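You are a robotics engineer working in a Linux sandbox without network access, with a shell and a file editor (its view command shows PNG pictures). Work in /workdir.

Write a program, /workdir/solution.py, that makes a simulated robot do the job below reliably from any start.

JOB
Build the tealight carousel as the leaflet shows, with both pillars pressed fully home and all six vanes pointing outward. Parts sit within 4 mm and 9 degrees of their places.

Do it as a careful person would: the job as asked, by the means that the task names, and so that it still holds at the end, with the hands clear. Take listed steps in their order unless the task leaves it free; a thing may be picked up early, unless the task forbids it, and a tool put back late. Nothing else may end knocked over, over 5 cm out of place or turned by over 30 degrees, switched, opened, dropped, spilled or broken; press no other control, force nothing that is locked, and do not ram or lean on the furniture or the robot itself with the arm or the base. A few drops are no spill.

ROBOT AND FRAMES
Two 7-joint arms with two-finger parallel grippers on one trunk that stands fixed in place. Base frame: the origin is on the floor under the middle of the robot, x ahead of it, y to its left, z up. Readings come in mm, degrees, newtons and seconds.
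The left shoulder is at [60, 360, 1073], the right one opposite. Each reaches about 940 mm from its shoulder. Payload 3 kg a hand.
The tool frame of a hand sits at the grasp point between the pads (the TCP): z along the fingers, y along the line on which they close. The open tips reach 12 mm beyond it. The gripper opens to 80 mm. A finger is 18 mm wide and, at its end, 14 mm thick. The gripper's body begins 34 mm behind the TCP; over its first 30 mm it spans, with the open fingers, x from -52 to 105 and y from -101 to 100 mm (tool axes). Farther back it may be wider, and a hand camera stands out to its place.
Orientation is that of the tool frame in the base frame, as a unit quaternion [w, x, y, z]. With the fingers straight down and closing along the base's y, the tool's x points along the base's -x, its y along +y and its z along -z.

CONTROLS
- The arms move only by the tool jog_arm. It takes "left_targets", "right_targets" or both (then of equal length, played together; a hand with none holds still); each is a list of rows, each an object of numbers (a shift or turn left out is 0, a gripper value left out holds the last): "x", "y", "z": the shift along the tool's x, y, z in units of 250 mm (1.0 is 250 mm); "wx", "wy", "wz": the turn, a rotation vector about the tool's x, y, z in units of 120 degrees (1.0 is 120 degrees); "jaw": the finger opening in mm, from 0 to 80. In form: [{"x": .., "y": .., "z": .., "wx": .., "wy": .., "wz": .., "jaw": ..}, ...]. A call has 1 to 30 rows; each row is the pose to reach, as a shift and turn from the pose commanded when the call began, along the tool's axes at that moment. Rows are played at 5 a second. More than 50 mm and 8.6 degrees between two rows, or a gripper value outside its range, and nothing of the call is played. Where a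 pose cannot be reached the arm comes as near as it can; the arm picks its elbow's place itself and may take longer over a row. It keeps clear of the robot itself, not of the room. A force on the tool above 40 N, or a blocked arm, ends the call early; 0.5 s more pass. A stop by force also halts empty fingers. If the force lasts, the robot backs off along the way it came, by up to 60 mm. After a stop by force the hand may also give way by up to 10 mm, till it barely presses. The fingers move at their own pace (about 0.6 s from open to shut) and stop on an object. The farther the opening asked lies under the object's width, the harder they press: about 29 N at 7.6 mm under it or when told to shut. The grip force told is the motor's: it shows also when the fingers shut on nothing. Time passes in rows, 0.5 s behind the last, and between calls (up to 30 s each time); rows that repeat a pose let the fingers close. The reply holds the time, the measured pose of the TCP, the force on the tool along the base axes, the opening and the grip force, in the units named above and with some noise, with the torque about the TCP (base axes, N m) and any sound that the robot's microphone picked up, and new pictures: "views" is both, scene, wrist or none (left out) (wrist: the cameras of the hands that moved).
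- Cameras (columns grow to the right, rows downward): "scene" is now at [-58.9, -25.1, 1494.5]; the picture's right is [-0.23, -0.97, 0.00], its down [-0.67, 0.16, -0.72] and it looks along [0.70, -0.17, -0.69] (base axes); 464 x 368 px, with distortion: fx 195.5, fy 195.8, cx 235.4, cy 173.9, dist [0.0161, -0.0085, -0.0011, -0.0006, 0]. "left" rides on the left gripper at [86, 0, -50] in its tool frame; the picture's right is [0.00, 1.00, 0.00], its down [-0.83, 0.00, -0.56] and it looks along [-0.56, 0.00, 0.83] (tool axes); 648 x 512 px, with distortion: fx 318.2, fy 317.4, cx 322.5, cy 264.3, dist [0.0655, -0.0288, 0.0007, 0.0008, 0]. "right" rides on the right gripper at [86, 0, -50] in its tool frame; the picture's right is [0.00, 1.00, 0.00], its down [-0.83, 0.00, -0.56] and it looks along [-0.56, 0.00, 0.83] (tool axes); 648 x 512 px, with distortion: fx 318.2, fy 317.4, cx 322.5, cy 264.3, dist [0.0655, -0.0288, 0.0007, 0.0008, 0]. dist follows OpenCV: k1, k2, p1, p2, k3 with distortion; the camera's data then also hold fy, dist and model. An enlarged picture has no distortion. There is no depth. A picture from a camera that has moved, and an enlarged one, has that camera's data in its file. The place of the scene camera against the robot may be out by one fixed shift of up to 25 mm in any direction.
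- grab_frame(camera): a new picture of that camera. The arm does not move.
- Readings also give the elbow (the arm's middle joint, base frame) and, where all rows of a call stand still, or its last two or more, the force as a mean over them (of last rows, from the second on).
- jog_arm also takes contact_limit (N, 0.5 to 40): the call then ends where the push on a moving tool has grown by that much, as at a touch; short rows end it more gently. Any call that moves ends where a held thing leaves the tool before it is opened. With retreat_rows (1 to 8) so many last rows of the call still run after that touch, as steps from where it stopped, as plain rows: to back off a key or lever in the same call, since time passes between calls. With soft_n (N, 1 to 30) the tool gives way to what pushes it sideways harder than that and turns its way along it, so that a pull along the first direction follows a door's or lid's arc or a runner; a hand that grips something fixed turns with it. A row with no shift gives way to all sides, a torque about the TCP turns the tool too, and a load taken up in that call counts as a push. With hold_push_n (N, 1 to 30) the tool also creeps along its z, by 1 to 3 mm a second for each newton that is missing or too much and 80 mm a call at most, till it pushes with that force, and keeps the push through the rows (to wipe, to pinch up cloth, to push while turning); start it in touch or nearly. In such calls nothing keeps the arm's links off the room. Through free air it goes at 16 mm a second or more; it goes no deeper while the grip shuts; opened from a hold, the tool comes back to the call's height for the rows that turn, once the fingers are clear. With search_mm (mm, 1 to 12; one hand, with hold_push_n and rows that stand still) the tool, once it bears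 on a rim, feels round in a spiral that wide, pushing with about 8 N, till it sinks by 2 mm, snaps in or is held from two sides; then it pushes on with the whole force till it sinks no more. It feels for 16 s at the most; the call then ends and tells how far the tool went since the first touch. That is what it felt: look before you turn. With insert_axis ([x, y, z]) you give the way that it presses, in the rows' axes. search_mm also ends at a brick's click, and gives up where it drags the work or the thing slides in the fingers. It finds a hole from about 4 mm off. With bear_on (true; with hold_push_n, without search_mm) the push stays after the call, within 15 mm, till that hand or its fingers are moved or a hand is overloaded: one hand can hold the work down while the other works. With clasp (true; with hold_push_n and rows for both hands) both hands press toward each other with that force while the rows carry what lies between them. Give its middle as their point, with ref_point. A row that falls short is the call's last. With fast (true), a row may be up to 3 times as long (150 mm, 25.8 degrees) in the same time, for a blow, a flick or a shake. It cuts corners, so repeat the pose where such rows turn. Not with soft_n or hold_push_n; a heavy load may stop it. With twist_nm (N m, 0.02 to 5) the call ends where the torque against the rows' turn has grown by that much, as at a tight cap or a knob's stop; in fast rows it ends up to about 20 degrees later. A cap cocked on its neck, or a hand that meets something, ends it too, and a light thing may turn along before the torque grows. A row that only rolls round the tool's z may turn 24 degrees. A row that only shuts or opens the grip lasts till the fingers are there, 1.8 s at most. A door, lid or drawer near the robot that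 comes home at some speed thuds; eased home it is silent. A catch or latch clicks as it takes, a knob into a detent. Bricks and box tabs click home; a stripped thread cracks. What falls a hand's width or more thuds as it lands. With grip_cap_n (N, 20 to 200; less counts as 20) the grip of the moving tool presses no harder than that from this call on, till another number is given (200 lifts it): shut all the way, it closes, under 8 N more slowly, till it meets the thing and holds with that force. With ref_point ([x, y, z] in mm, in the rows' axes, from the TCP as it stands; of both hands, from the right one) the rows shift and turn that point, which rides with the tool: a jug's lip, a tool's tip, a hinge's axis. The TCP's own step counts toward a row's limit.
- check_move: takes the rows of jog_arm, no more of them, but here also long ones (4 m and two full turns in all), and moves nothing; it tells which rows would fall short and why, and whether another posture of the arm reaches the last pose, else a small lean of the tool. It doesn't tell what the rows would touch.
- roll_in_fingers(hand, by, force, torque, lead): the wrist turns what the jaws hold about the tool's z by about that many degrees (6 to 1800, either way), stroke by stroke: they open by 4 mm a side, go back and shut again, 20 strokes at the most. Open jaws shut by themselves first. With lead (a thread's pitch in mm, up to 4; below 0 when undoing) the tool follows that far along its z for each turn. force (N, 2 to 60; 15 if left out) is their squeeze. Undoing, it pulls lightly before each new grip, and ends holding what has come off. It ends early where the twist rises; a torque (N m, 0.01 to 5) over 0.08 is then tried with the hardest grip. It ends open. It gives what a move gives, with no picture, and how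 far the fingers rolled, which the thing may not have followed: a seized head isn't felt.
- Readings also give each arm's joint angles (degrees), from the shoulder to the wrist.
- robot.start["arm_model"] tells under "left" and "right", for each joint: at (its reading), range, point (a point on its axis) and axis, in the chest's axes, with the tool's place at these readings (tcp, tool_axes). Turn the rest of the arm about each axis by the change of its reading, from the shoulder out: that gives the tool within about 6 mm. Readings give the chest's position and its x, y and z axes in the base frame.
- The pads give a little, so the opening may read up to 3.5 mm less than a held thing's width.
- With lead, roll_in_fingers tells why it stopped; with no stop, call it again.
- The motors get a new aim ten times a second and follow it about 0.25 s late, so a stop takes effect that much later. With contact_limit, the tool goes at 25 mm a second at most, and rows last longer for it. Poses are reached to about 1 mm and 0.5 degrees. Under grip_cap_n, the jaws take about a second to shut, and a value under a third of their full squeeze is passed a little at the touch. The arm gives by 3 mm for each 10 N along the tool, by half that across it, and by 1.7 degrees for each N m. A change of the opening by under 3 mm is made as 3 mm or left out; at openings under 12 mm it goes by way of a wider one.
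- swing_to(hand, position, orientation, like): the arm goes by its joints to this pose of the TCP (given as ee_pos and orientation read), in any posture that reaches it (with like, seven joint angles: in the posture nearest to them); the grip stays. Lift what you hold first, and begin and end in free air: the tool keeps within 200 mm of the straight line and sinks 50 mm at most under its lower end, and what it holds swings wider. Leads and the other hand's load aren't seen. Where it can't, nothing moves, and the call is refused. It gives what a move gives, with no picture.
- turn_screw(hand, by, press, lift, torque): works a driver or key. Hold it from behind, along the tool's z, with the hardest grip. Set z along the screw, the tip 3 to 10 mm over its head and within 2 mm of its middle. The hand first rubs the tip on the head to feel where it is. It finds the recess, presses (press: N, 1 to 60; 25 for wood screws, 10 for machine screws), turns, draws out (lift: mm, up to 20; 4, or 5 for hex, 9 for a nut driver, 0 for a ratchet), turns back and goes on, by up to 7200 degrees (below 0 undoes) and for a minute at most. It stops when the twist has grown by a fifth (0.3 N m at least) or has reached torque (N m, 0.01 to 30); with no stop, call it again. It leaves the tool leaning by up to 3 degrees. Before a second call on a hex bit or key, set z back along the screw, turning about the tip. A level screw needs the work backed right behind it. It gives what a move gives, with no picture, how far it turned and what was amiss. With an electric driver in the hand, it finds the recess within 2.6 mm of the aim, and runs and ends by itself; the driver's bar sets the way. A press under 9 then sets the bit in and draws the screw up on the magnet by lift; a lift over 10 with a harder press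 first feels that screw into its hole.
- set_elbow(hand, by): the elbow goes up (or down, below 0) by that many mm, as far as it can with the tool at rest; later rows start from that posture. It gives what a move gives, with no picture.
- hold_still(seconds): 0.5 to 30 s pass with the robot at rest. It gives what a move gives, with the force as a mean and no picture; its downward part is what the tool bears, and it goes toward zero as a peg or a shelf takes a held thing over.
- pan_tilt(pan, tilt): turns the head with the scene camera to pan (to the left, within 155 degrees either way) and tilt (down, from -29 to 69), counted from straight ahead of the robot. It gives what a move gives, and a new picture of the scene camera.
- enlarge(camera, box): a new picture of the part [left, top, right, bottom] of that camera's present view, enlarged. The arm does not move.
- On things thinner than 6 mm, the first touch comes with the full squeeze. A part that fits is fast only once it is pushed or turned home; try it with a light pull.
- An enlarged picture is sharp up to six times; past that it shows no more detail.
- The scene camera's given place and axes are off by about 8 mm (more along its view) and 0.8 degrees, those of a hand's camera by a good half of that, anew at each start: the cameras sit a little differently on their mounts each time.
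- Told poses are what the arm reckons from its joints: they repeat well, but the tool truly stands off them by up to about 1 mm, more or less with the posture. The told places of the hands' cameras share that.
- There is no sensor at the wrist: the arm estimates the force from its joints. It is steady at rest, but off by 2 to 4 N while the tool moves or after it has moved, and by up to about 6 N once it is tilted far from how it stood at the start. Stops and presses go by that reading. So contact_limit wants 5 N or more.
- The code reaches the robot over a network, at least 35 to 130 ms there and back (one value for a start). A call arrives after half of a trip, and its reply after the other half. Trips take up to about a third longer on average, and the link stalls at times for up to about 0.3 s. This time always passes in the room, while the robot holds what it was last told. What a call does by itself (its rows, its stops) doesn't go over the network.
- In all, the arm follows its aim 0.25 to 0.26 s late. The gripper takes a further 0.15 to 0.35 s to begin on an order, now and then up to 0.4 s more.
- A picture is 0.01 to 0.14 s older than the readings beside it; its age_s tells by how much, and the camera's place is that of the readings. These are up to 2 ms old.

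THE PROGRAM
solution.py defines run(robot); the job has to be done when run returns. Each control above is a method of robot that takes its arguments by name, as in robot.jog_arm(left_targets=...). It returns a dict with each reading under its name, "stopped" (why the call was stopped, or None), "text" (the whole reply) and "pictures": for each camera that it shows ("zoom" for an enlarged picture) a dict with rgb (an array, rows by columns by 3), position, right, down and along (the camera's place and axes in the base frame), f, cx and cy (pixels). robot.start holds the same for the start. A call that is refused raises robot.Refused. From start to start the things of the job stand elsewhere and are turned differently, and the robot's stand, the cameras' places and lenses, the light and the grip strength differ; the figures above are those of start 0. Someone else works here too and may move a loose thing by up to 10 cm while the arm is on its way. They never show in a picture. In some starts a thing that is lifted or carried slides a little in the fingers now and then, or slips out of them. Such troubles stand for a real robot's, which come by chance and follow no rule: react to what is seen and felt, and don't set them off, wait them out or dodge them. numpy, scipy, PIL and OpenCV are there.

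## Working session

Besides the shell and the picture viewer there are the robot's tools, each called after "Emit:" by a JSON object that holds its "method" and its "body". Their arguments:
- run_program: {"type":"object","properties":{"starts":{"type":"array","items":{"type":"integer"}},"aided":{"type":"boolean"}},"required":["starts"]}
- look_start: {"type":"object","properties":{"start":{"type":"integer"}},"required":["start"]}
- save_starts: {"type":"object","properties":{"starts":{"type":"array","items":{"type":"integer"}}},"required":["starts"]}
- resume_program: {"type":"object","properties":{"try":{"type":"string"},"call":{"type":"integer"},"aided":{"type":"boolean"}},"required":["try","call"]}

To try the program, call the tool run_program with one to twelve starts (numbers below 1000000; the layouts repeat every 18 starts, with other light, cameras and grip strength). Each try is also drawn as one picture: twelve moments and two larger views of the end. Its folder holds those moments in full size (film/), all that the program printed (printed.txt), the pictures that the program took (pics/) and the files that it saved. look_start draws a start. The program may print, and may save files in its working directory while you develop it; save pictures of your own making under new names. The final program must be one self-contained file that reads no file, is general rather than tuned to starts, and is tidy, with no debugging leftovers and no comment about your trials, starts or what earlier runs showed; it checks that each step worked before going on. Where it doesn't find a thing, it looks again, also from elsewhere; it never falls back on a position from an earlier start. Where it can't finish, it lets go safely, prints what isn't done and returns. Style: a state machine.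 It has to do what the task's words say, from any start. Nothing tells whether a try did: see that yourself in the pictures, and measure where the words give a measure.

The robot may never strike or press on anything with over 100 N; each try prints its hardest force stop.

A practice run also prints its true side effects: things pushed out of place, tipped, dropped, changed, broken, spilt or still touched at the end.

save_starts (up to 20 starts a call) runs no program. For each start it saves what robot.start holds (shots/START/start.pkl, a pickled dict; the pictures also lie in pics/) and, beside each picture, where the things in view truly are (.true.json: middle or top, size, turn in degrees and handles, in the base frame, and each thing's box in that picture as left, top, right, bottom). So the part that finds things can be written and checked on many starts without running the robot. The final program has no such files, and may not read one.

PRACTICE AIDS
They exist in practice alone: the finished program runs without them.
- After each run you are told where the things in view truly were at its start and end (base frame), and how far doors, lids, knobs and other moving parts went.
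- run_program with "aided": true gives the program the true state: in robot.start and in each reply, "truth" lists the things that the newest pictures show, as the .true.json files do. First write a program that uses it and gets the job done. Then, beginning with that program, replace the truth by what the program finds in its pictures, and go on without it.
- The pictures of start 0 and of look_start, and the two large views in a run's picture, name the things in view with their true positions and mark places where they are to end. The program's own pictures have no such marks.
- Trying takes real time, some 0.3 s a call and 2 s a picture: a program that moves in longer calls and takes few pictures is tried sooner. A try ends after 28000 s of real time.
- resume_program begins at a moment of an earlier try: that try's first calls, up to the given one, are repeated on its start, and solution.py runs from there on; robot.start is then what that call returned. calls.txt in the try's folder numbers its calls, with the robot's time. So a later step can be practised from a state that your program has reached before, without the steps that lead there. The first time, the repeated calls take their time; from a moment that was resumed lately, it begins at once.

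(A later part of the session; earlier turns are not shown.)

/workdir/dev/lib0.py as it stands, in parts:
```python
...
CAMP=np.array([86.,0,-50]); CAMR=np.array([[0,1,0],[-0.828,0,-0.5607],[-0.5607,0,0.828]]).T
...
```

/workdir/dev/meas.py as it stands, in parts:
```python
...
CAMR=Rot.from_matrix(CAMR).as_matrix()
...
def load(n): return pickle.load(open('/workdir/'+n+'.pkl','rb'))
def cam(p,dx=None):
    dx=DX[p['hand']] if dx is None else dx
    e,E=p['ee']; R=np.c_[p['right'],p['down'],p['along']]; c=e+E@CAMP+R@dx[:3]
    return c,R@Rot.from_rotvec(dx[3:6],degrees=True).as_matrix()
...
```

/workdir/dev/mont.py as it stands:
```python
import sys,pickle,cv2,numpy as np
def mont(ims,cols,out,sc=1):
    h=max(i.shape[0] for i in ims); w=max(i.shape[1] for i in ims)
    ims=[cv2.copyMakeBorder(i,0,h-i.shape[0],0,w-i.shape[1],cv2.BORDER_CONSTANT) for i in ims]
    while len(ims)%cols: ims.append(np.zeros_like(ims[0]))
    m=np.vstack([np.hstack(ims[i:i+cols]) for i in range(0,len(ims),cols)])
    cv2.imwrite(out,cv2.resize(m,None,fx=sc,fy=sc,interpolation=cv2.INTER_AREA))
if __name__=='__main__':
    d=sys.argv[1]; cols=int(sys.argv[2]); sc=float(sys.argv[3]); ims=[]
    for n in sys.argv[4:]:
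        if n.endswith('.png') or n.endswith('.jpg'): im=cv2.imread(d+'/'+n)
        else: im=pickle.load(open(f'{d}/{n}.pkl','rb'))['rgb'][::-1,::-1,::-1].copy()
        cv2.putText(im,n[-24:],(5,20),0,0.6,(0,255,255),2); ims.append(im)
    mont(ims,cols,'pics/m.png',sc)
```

View /workdir/pics/m.png

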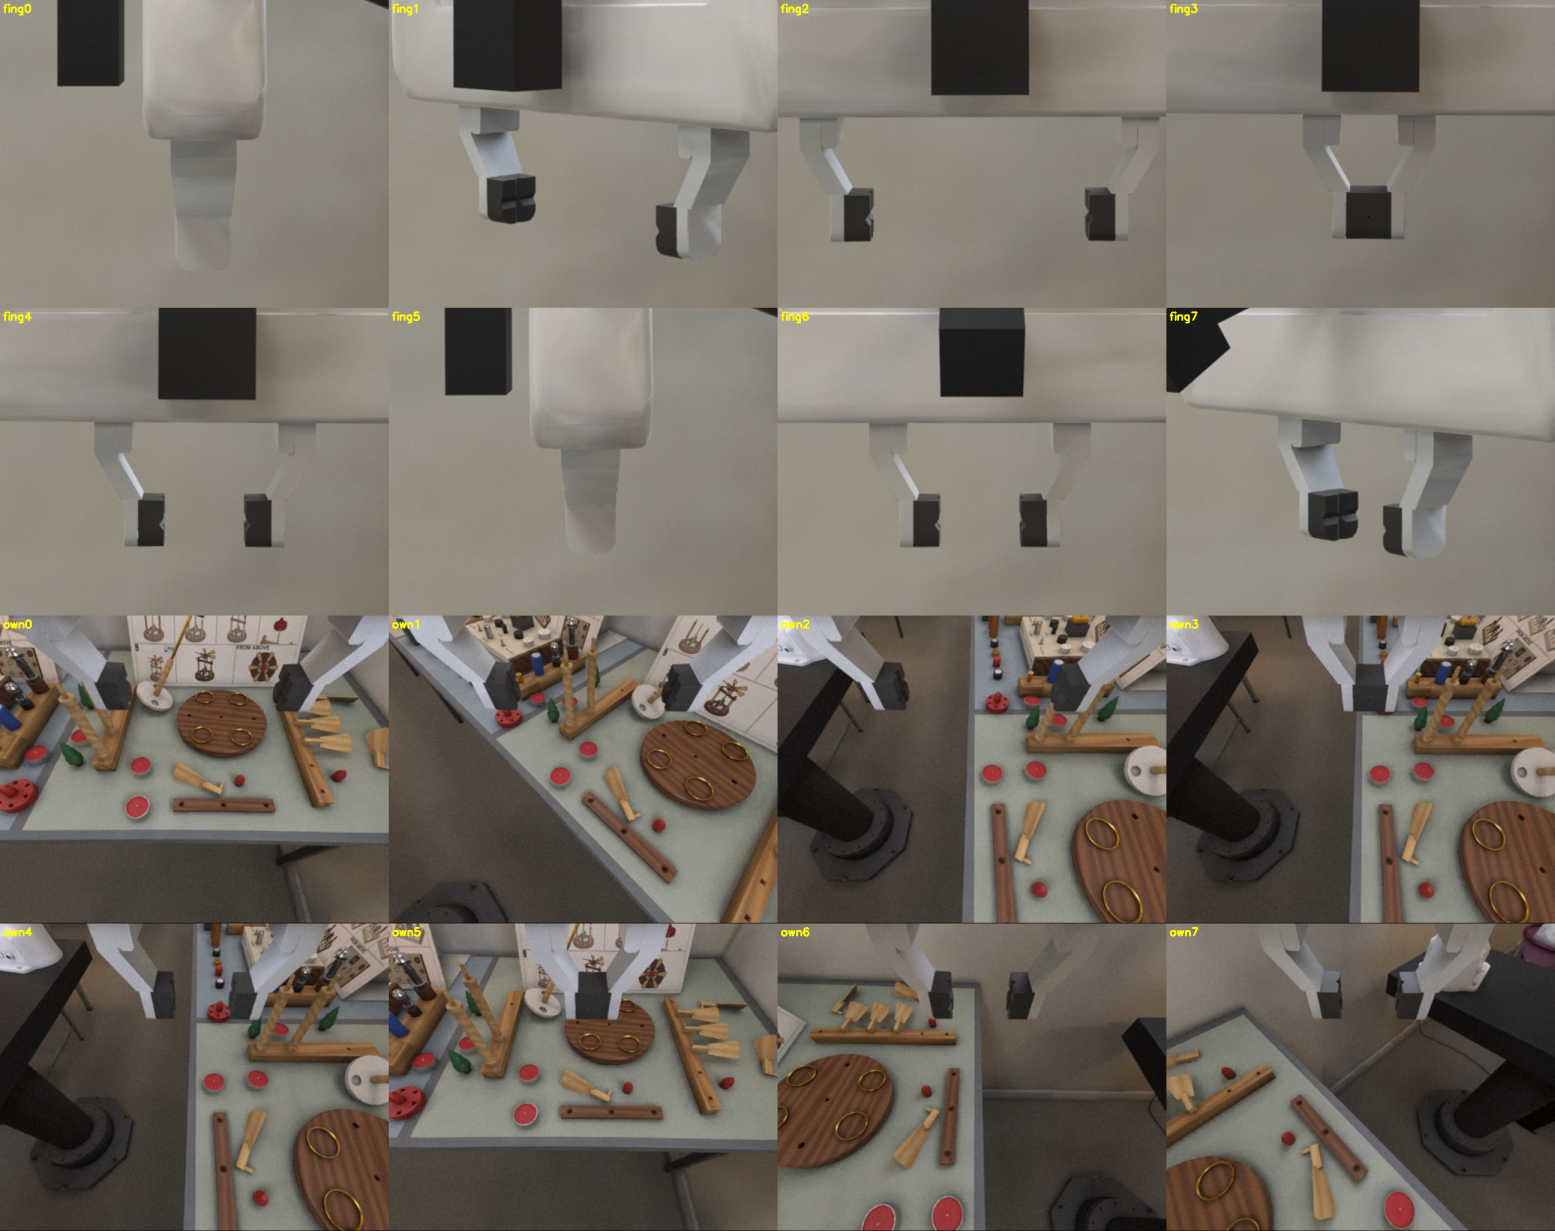

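```bash
cd /workdir; cat > dev/t3.py <<'E'
import sys; sys.path.insert(0,'dev')
from meas import *
ims=[]
for s in range(18):
    p=load(f'surv/{s}/s1'); ims.append(p['rgb'][::-1,::-1,::-1].copy()[60:470,:])
    cv2.putText(ims[-1],str(s),(5,20),0,0.8,(0,255,255),2)
mont(ims,4,'pics/m.png',0.7)
E
python3 dev/t3.py; ls runs/006_start3 runs/006_start3/pics | head -40; cat runs/006_start3/calls.txt | head -20; cat runs/006_start5/printed.txt
```

```text
runs/006_start3:
calls.txt
film
film.png
pics
printed.txt
s0.pkl
s1.pkl
s2.pkl
s3.pkl
s4.pkl
s5.pkl
s6.pkl
s7.pkl
s8.pkl
solution.py

runs/006_start3/pics:
000_left.json
000_left.png
000_right.json
000_right.png
000_scene.json
000_scene.png
007_right.json
007_right.png
010_right.json
010_right.png
014_right.json
014_right.png
018_right.json
018_right.png
022_right.json
022_right.png
027_left.json
027_left.png
030_left.json
030_left.png
034_left.json
034_left.png
1 1.0 s jog_arm
2 3.2 s jog_arm
3 4.0 s jog_arm
4 5.3 s jog_arm
5 6.4 s hold_still
6 6.5 s grab_frame
7 8.3 s jog_arm
8 9.4 s hold_still
9 9.4 s grab_frame
10 11.0 s jog_arm
11 12.1 s hold_still
12 12.2 s grab_frame
13 15.2 s jog_arm
14 16.3 s hold_still
15 16.3 s grab_frame
16 21.5 s jog_arm
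17 22.6 s hold_still
18 22.7 s grab_frame
19 25.7 s jog_arm
20 27.3 s jog_arm
move right [ 760. -400. 1050.] err [ 0.6 54.2 -3.5] 36.8 stopped in row 19 (right hand): the arm was blocked; the commanded pose is now the measured one
move right [ 500. -400. 1060.] err [254.5  71.7 -13.7] 123.9 stopped in row 2 (right hand): the arm was blocked; the commanded pose is now the measured one
```

View /workdir/pics/m.png

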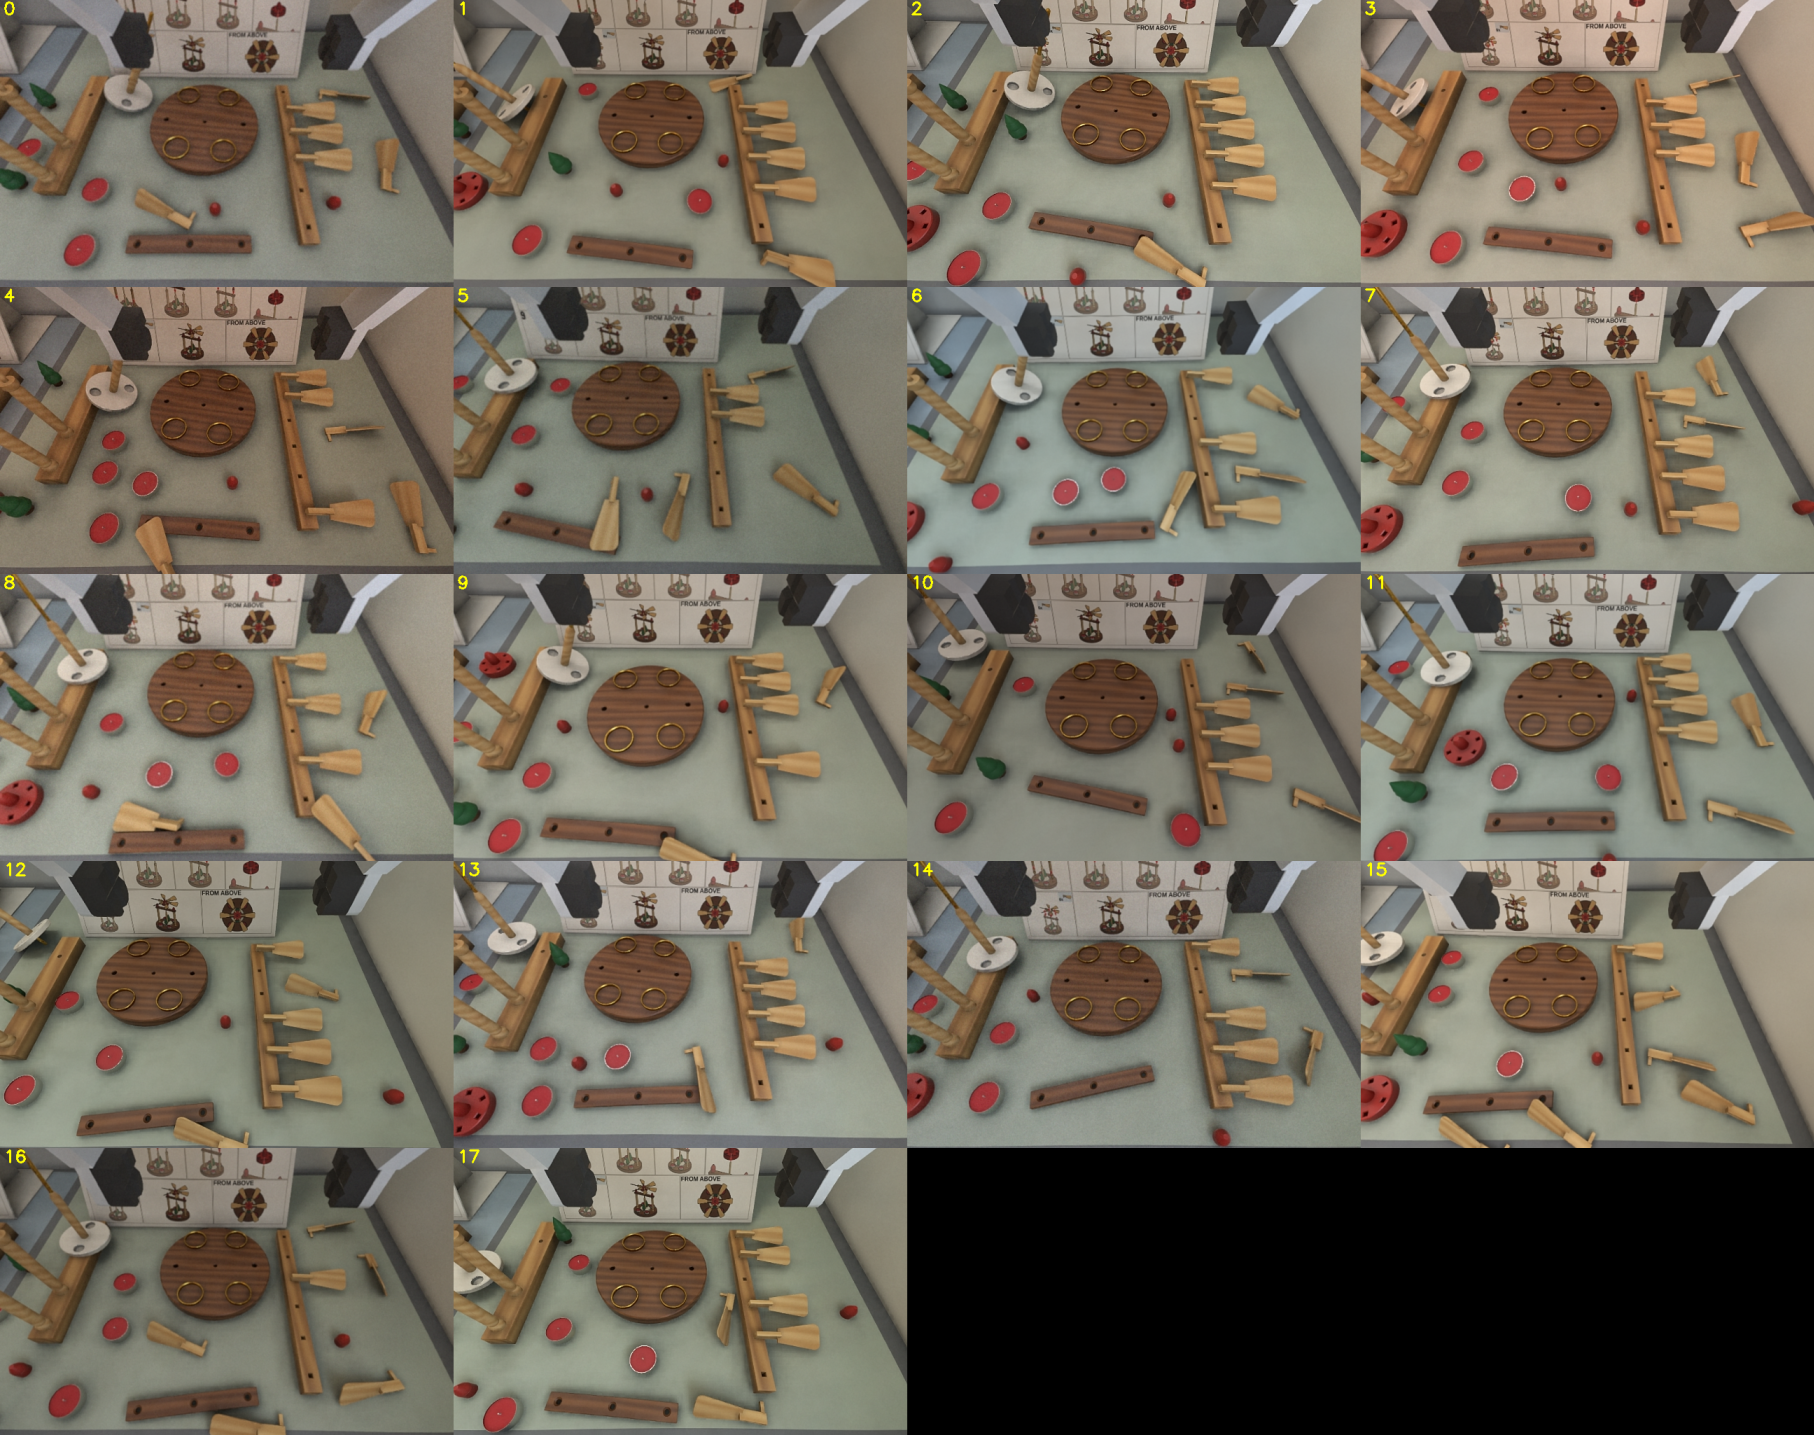

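```bash
cd /workdir; cat > dev/t3.py <<'E'
import sys; sys.path.insert(0,'dev')
from meas import *
np.set_printoptions(precision=2,suppress=True,linewidth=160)
st=pickle.load(open('shots/5/start.pkl','rb'))
print({k:v for k,v in st.items() if k not in('pictures','text','arm_model')})
print({k:v for k,v in st['pictures']['left'].items() if k!='rgb'})
print(st['arm_model']['right'])
for s in (0,5,12):
  for k in range(9):
    p=load(f'surv/{s}/s{k}'); e,E=p['ee']; R=np.c_[p['right'],p['down'],p['along']]
    print(s,k,p['hand'],np.array(p['position'])-e-E@CAMP, Rot.from_matrix(E.T@R@CAMR.T).as_rotvec(degrees=True),p['q'])
E
python3 dev/t3.py; python3 dev/mont.py runs/004_start0 4 0.7 tea ring hole ph hub hub2 fin2 beam1
```

```text
{'stopped': None, 't': 0.0, 'left_ee_pos': [428.2, 561.7, 988.6], 'left_orientation': [0.0, 0.0, 1.0, 0.0], 'left_ft_force': [0.0, 0.0, 0.0], 'left_torque': [0.0, 0.0, 0.0], 'left_width': 80.0, 'left_gripper_force': 0.0, 'left_joint angles': [-25.9, -15.3, -2.8, 148.7, -1.0, 46.6, -27.9], 'left_elbow': [55.0, 361.7, 1400.0], 'right_ee_pos': [497.6, -453.8, 1052.1], 'right_orientation': [-0.001, 0.0, 1.0, 0.0], 'right_ft_force': [0.0, 0.0, 0.0], 'right_torque': [0.0, 0.0, 0.0], 'right_width': 80.0, 'right_gripper_force': 0.1, 'right_joint angles': [-12.4, -15.9, 0.3, 138.9, 0.0, 57.0, -12.1], 'right_elbow': [53.0, -357.9, 1400.0], 'chest position': [-0.1, 0.1, 1073.2], 'chest axes': [[1.0, 0.0, 0.0], [0.0, 1.0, 0.0], [0.0, 0.0, 1.0]], 'head pan, tilt': [-6.1, 38.8]}
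{'position': array([ 341.9,  560.8, 1038.1]), 'right': array([-0.,  1.,  0.]), 'down': array([0.83, 0.  , 0.56]), 'along': array([ 0.56,  0.  , -0.83]), 'f': 318.2, 'cx': 322.5, 'cy': 264.3, 'fy': 317.4, 'dist': array([ 0.07, -0.03,  0.  ,  0.  ,  0.  ]), 'model': 'radial', 'age_s': 0.11}
{'at': [-12.43, -15.86, 0.34, 138.93, 0.03, 57.01, -12.09], 'range': [[-164.0, 164.0], [-99.0, 99.0], [-164.0, 164.0], [6.0, 174.0], [-164.0, 164.0], [-33.0, 179.0], [-209.0, 119.0]], 'point': [[60.0, -360.0, 0.0], [60.0, -360.0, 0.0], [-24.3, -341.4, 304.0], [53.3, -358.0, 326.5], [411.9, -435.1, 186.1], [411.9, -435.1, 186.1], [497.8, -453.7, 79.0]], 'axis': [[0.0, 0.0, 1.0], [0.2152, 0.9766, 0.0], [-0.2668, 0.0588, 0.9619], [0.2096, 0.9778, -0.0016], [0.8192, -0.1765, -0.5457], [0.2099, 0.9777, -0.0011], [-0.0016, -0.0008, -1.0]], 'slides': [False, False, False, False, False, False, False], 'tcp': [497.6, -453.8, -21.0], 'tool_axes': [[-1.0, 0.0006, 0.0016], [0.0006, 1.0, -0.0008], [-0.0016, -0.0008, -1.0]]}
0 0 right [-0.8  0.8 -0.6] [0.02 0.01 0.07] [-7.2, 10.0, -6.6, 110.4, 1.3, 59.6, -14.4]
0 1 right [-0.9  0.8 -0.7] [0.02 0.   0.1 ] [4.2, 7.7, 1.8, 113.5, -0.3, 58.9, 6.2]
0 2 right [-0.7  0.9 -0.4] [0.03 0.01 0.08] [15.9, 16.7, 9.1, 101.2, -3.0, 62.3, 26.0]
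0 3 right [-0.83  0.53 -0.22] [-0.14 -0.09  0.08] [-0.8, 34.6, 16.0, 73.1, -9.4, 73.7, -74.6]
0 4 right [-0.62  0.74 -0.54] [-0.   -0.11 -0.  ] [7.1, 29.2, -13.6, 81.4, 7.2, 70.0, 82.6]
0 5 left [ 0.6   0.69 -0.63] [ 0.08 -0.04  0.05] [21.7, 11.6, -5.0, 108.2, 1.0, 60.1, 16.8]
0 6 left [ 0.4   0.3  -0.93] [ 0.03 -0.07  0.01] [31.1, 25.1, 1.0, 88.3, -0.5, 66.4, 32.2]
0 7 left [ 0.77  0.67 -0.52] [ 0.1  -0.06  0.12] [14.8, 40.6, 9.0, 62.3, -6.0, 77.8, -67.1]
0 8 left [ 0.85  0.12 -0.53] [ 0.02 -0.12  0.12] [3.3, 37.0, 20.9, 74.5, -20.5, 57.3, -152.0]
5 0 right [ 0.5   0.1  -0.27] [-0.1  -0.08  0.05] [-12.9, 9.8, -0.8, 110.3, 0.1, 59.9, -13.6]
5 1 right [0.5 0.4 0. ] [-0.02 -0.06  0.03] [-1.3, 7.6, 7.4, 113.5, -0.9, 58.9, 6.6]
5 2 right [ 0.6   0.33 -0.11] [-0.07  0.03 -0.03] [11.3, 16.8, 14.2, 101.6, -4.9, 61.9, 27.2]
5 3 right [ 0.79  0.23 -0.42] [ 0.   -0.14  0.06] [-4.1, 35.1, 20.7, 73.4, -12.3, 73.7, -73.5]
5 4 right [ 0.9   0.39 -0.46] [-0.04 -0.2   0.04] [-44.3, 51.7, 71.2, 78.5, -48.7, 83.2, -208.3]
5 5 left [-0.1 -1.1 -0.3] [-0.06 -0.02 -0.03] [-5.0, 12.7, 23.8, 108.0, -5.9, 60.5, 21.2]
5 6 left [-0.3 -1.1 -0.1] [-0.05 -0.01 -0.02] [10.7, 27.4, 26.1, 87.9, -12.7, 67.6, 39.1]
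5 7 left [-0.26 -0.72 -0.49] [ 0.08 -0.16 -0.  ] [-0.5, 45.1, 35.6, 61.3, -24.9, 80.7, -59.4]
5 8 left [-0.11 -1.02 -0.37] [ 0.07 -0.19 -0.01] [-13.0, 44.5, 47.1, 73.1, -41.3, 63.1, -143.3]
12 0 right [-1.1   0.17 -0.6 ] [-0.1  -0.11  0.07] [-11.1, 9.9, -2.5, 110.5, 0.4, 59.5, -13.9]
12 1 right [-1.1  0.2 -0.4] [-0.05 -0.18  0.05] [0.4, 7.7, 5.7, 113.4, -0.9, 58.9, 6.5]
12 2 right [-1.3  0.  -0.2] [-0.05 -0.18  0.  ] [12.8, 17.0, 12.7, 101.0, -4.2, 62.5, 26.8]
12 3 right [-0.95 -0.18 -0.58] [ 0.16 -0.24  0.08] [-3.3, 34.6, 19.1, 73.8, -11.0, 73.5, -72.1]
12 4 right [-0.96  0.26 -0.59] [-0.01 -0.01  0.05] [4.8, 29.0, -10.4, 81.4, 5.4, 69.8, 81.7]
12 5 left [ 0.2   0.93 -0.77] [-0.04 -0.2   0.05] [-7.9, 13.1, 26.9, 108.0, -6.6, 60.5, 21.5]
12 6 left [ 0.5   0.7  -0.54] [-0.07 -0.22  0.07] [7.3, 28.5, 30.6, 87.7, -15.2, 68.2, 40.6]
12 7 left [ 0.53  0.93 -0.58] [-0.08 -0.02  0.  ] [-1.8, 45.3, 37.6, 62.1, -26.1, 80.2, -58.8]
12 8 left [ 0.39  0.54 -0.37] [ 0.16 -0.05  0.01] [-14.6, 46.0, 50.5, 72.6, -44.5, 64.7, -142.1]
```

View /workdir/pics/m.png

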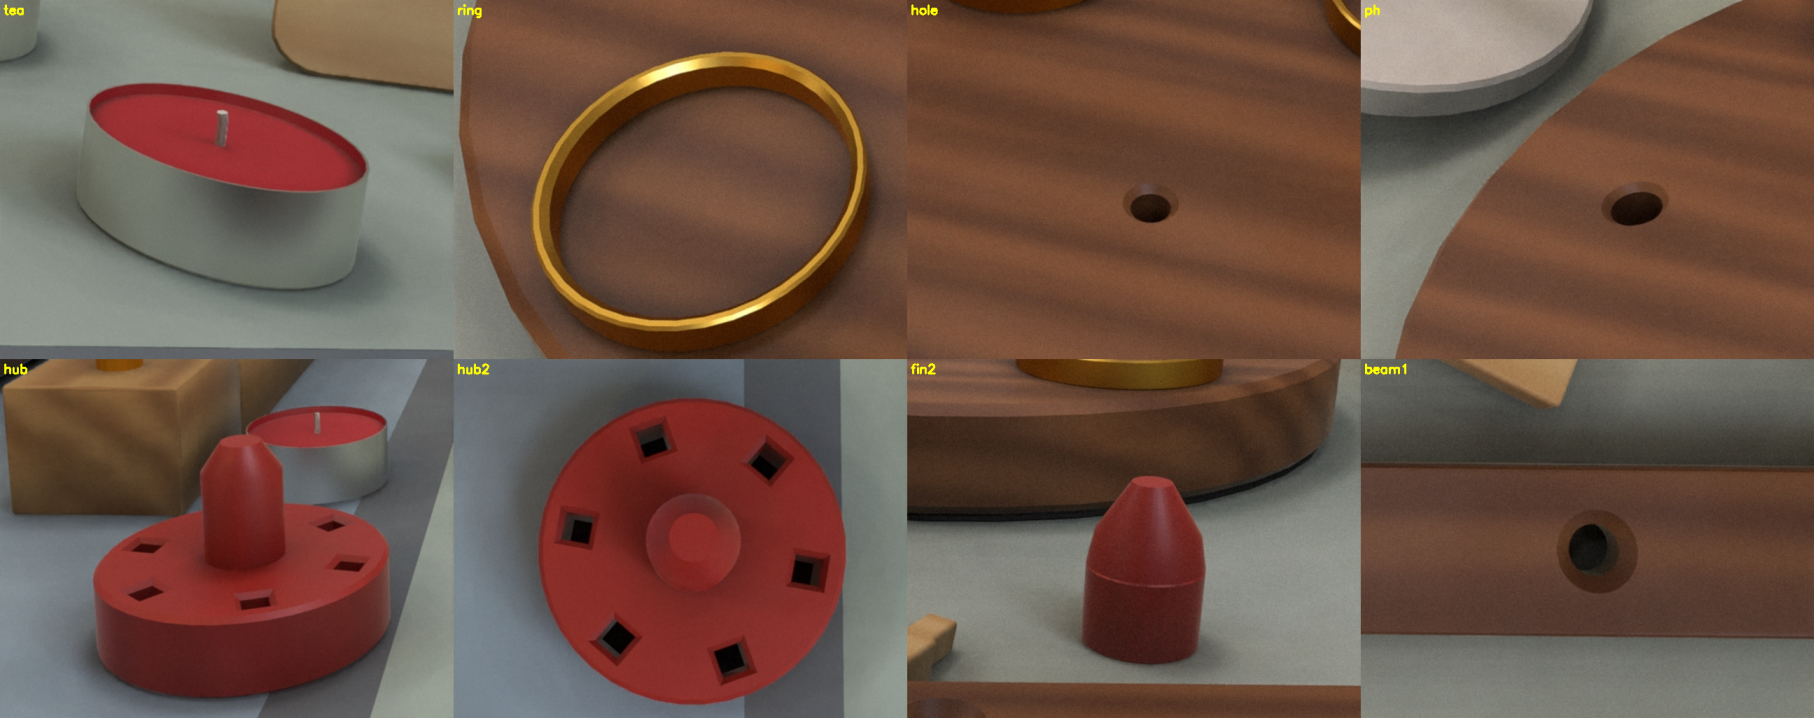

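```bash
mkdir -p /workdir/src; cd /workdir
cat > src/a_geometry.py <<'E'
"""Builds the tealight carousel of the leaflet with a two-armed robot.

Every part has a model made of convex lumps. The models are found in the pictures of the hand cameras by their
colour and then fitted to their edges. A planner picks, for the part as it lies, a grasp that also serves at its
place, with a hand-over or a stop on the table where no single grasp does. Before each insertion both cameras
measure the held part against its seat; the insertion itself is guarded by force, and its result is looked at.

Lengths are in mm, angles in degrees, forces in newtons. Poses are 4 x 4 matrices in the robot's base frame, and most
functions also take stacks of them.
"""
import itertools
from collections import namedtuple

import cv2
import numpy as np
from scipy import ndimage
from scipy.spatial import ConvexHull
from scipy.spatial.transform import Rotation

# ---------------------------------------------------------------------------------------------------------------------
# Geometry
# ---------------------------------------------------------------------------------------------------------------------

X, Y, Z = np.eye(3)
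HERE = np.eye(4)
inverse = np.linalg.inv


def length(vectors):
    return np.linalg.norm(vectors, axis=-1)


def unit(vectors):
    return vectors / np.maximum(length(vectors), 1e-9)[..., None]


def shift(offsets):
    offsets = np.asarray(offsets, float)
    poses = np.tile(HERE, offsets.shape[:-1] + (1, 1))
    poses[..., :3, 3] = offsets
    return poses


def turn(rotvecs):
    rotvecs = np.asarray(rotvecs, float)
    poses = np.tile(HERE, rotvecs.shape[:-1] + (1, 1))
    matrices = Rotation.from_rotvec(rotvecs.reshape(-1, 3), degrees=True).as_matrix()
    poses[..., :3, :3] = matrices.reshape(rotvecs.shape[:-1] + (3, 3))
    return poses


def about(axis, degrees):
    return turn(np.multiply.outer(degrees, axis))


def frame(x, y, z, origin=(0, 0, 0)):
    pose = shift(origin)
    pose[:3, :3] = Rotation.from_matrix(np.column_stack([x, y, z])).as_matrix()
    return pose


def rotvec(poses):
    matrices = poses[..., :3, :3]
    return Rotation.from_matrix(matrices.reshape(-1, 3, 3)).as_rotvec(degrees=True).reshape(matrices.shape[:-1])


def origin(poses):
    return poses[..., :3, 3]


def heading(poses):
    return np.degrees(np.arctan2(poses[..., 1, 0], poses[..., 0, 0]))


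def angle(a, b):
    return np.degrees(np.arccos(np.clip((unit(a) * unit(b)).sum(-1), -1, 1)))


def carry(poses, points):
    """The points, given in the frame of each pose, in the frame that the poses are given in."""
    return np.atleast_2d(points) @ poses[..., :3, :3].swapaxes(-1, -2) + poses[..., None, :3, 3]


def nudged(poses, steps):
    """The poses shifted by steps[:3] and turned by steps[3:] about their own origins, along the outer axes."""
    moved = turn(steps[..., 3:]) @ poses
    moved[..., :3, 3] = origin(poses) + steps[..., :3]
    return moved


def step_between(start, goal):
    """The step that nudges the start onto the goal."""
    return np.concatenate([origin(goal) - origin(start), rotvec(goal @ inverse(start))], axis=-1)


def circle(radius, z, centre=(0, 0), corners=32):
    a = np.linspace(0, 2 * np.pi, corners, endpoint=False)
    return np.column_stack([centre[0] + radius * np.cos(a), centre[1] + radius * np.sin(a), np.full(corners, z)])


class Solid(namedtuple("Solid", "pose half rounding")):
    """A box whose edges along z may be rounded, up to a cylinder. Clearances are measured to these."""

    def distance(self, points):
        q = np.abs((points - origin(self.pose)) @ self.pose[:3, :3]) - self.half
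        x, y, z = q[..., 0] + self.rounding, q[..., 1] + self.rounding, q[..., 2]
        side = np.hypot(np.maximum(x, 0), np.maximum(y, 0)) + np.minimum(np.maximum(x, y), 0) - self.rounding
        return np.hypot(np.maximum(side, 0), np.maximum(z, 0)) + np.minimum(np.maximum(side, z), 0)

    def at(self, pose):
        return self._replace(pose=pose @ self.pose)


class Lump:
    """A convex piece of one colour: the hull of some points, which are given in the frame of the pose."""

    def __init__(self, points, colour=None, pose=HERE, round_=False):
        low, high = points.min(0), points.max(0)
        half = (high - low) / 2
        self.solid = Solid(pose @ shift(low + half), half, half[:2].min() if round_ else 0)
        self.colour = colour
        hull = ConvexHull(carry(pose, points))
        self.corners = hull.points[hull.vertices]
        self.triangles = hull.points[hull.simplices]
        self.planes = np.unique(hull.equations.round(5), axis=0)
        self.centre, self.radius = origin(self.solid.pose), length(half)
        normals = hull.equations[:, :3]
        face, k = np.nonzero(hull.neighbors > np.arange(len(normals))[:, None])
        other = hull.neighbors[face, k]
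        bent = (normals[face] * normals[other]).sum(1) < 0.99999
        face, k, other = face[bent], k[bent], other[bent]
        self.edges = np.stack([self.triangles[face, (k + 1) % 3], self.triangles[face, (k + 2) % 3]], axis=1)
        self.edge_normals = np.stack([normals[face], normals[other]], axis=1)

    def skin(self, spacing):
        """Points on the surface, about that far apart."""
        points = [self.corners]
        for triangle in self.triangles:
            n = int(length(triangle - np.roll(triangle, 1, 0)).max() / spacing) + 1
            i, j = np.triu_indices(n + 1)
            points.append(np.column_stack([i, j - i, n - j]) @ triangle / n)
        points = np.concatenate(points)
        return points[np.unique(np.floor(points / spacing), axis=0, return_index=True)[1]]

    def crossing(self, eye, points):
        """Where the rays from the eye through the points enter and leave the lump: 0 at the eye, 1 at the point."""
        slope = (points - eye) @ self.planes[:, :3].T
        slope[np.abs(slope) < 1e-9] = 1e-9
        t = -(self.planes[:, :3] @ eye + self.planes[:, 3]) / slope
        return np.where(slope < 0, t, 0).max(1), np.where(slope > 0, t, np.inf).min(1)


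def box(xs, ys, zs, colour=None, pose=HERE):
    return Lump(np.array(list(itertools.product(xs, ys, zs)), float), colour, pose)


def lathe(profile, colour=None, centre=(0, 0), corners=32, pose=HERE):
    """A turned piece; the profile lists (radius, height)."""
    return Lump(np.concatenate([circle(r, z, centre, corners) for r, z in profile]), colour, pose, round_=True)


Cloud = namedtuple("Cloud", "points radius")


def clearance(clouds, poses, solids, cap=15.0):
    """For each pose, the gap between the clouds of balls that it carries and the nearest solid, up to the cap."""
    gaps = np.full(len(poses), cap)
    if not len(poses):
        return gaps
    centres = np.array([cloud.points.mean(0) for cloud in clouds])
    reaches = np.array([length(cloud.points - c).max() + cloud.radius for cloud, c in zip(clouds, centres)])
    centres = carry(poses, centres)
    for solid in solids:
        close = solid.distance(centres) - reaches < np.where(gaps > -2, gaps, -np.inf)[:, None]
        for i in np.flatnonzero(close.any(0)):
            near = close[:, i]
            found = solid.distance(carry(poses[near], clouds[i].points)).min(1) - clouds[i].radius
            gaps[near] = np.minimum(gaps[near], found)
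    return gaps
E
cat > build.py <<'E'
import glob,sys
t='\n\n'.join(open(f).read() for f in sorted(glob.glob('/workdir/src/*.py'))+sys.argv[1:])
open('/workdir/solution.py','w').write(t)
print(t.count('\n'),'lines')
E
cat > dev/lib.py <<'E'
import glob,pickle,sys,time,json
for _f in sorted(glob.glob('/workdir/src/*.py')): exec(compile(open(_f).read(),_f,'exec'))
np.set_printoptions(precision=2,suppress=True,linewidth=170)
sys.path.insert(0,'/workdir/dev')
from mont import mont
def load(n): return pickle.load(open('/workdir/'+n+'.pkl','rb'))
E
cat > dev/t3.py <<'E'
import sys; sys.path.insert(0,'dev')
from meas import *
# triangulate the turntable's rod tip and disc centre
def ray(p,u):
    c,R=cam(p); u=(np.array(p['rgb'].shape[1::-1])-1-np.array(u)/0.8); return c,R@np.r_[(u-[p['cx'],p['cy']])/p['f'],1]
def tri(rs):
    A=0;b=0
    for c,d in rs:
        d=d/np.linalg.norm(d); M=np.eye(3)-np.outer(d,d); A=A+M; b=b+M@c
    return np.linalg.lstsq(A,b,rcond=None)[0]
T=[load(f'runs/008_start0/tt{i}') for i in range(4)]
for p in T: print(cam(p)[0],p['f'])
print(tri([ray(T[1],(778-518,244)),ray(T[3],(242,730-410))]))
print(tri([ray(T[1],(812-518,186)),ray(T[3],(297,626-410))]))
for n in ['vane0_0','vane1_0','vane2_0','vane_u','vane_t','v_pre','v_held']:
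    p=load('runs/008_start0/'+n); print(n,p['hand'],p['ee'][0],p.get('other',[None])[0],p['f'])
E
python3 dev/t3.py
```

```text
[ 552.44921626 -189.6962175   922.55565442] 766.6
[ 552.44985406 -189.6954881   922.55565442] 1918.3
[ 552.44944916 -189.6962175   922.55565442] 1832.5
[ 713.55877379 -164.84925124 1012.73574627] 1628.3
[ 840.57972692 -102.60362306  769.08812129]
[ 870.80419828 -101.95860524  768.6605765 ]
vane0_0 left [ 560.4   40.7 1002.6] [ 561.2 -201.1 1020.6] 1751.7
vane1_0 left [ 560.4   40.7 1002.7] [ 559.3 -199.1 1019.7] 1640.9
vane2_0 left [ 560.4   40.7 1002.7] [ 560.  -199.8 1020. ] 1554.6
vane_u left [ 560.4   40.8 1002.6] [ 560.2 -200.2 1020.4] 1641.9
vane_t left [ 560.4   40.7 1002.6] [ 559.7 -199.7 1019.9] 1654.7
v_pre right [ 724.3 -431.9  768.6] [ 560.5   40.5 1002.5] 318.2
v_held right [ 726.7 -433.6  805.1] [ 559.8   40.9 1003. ] 318.2
```

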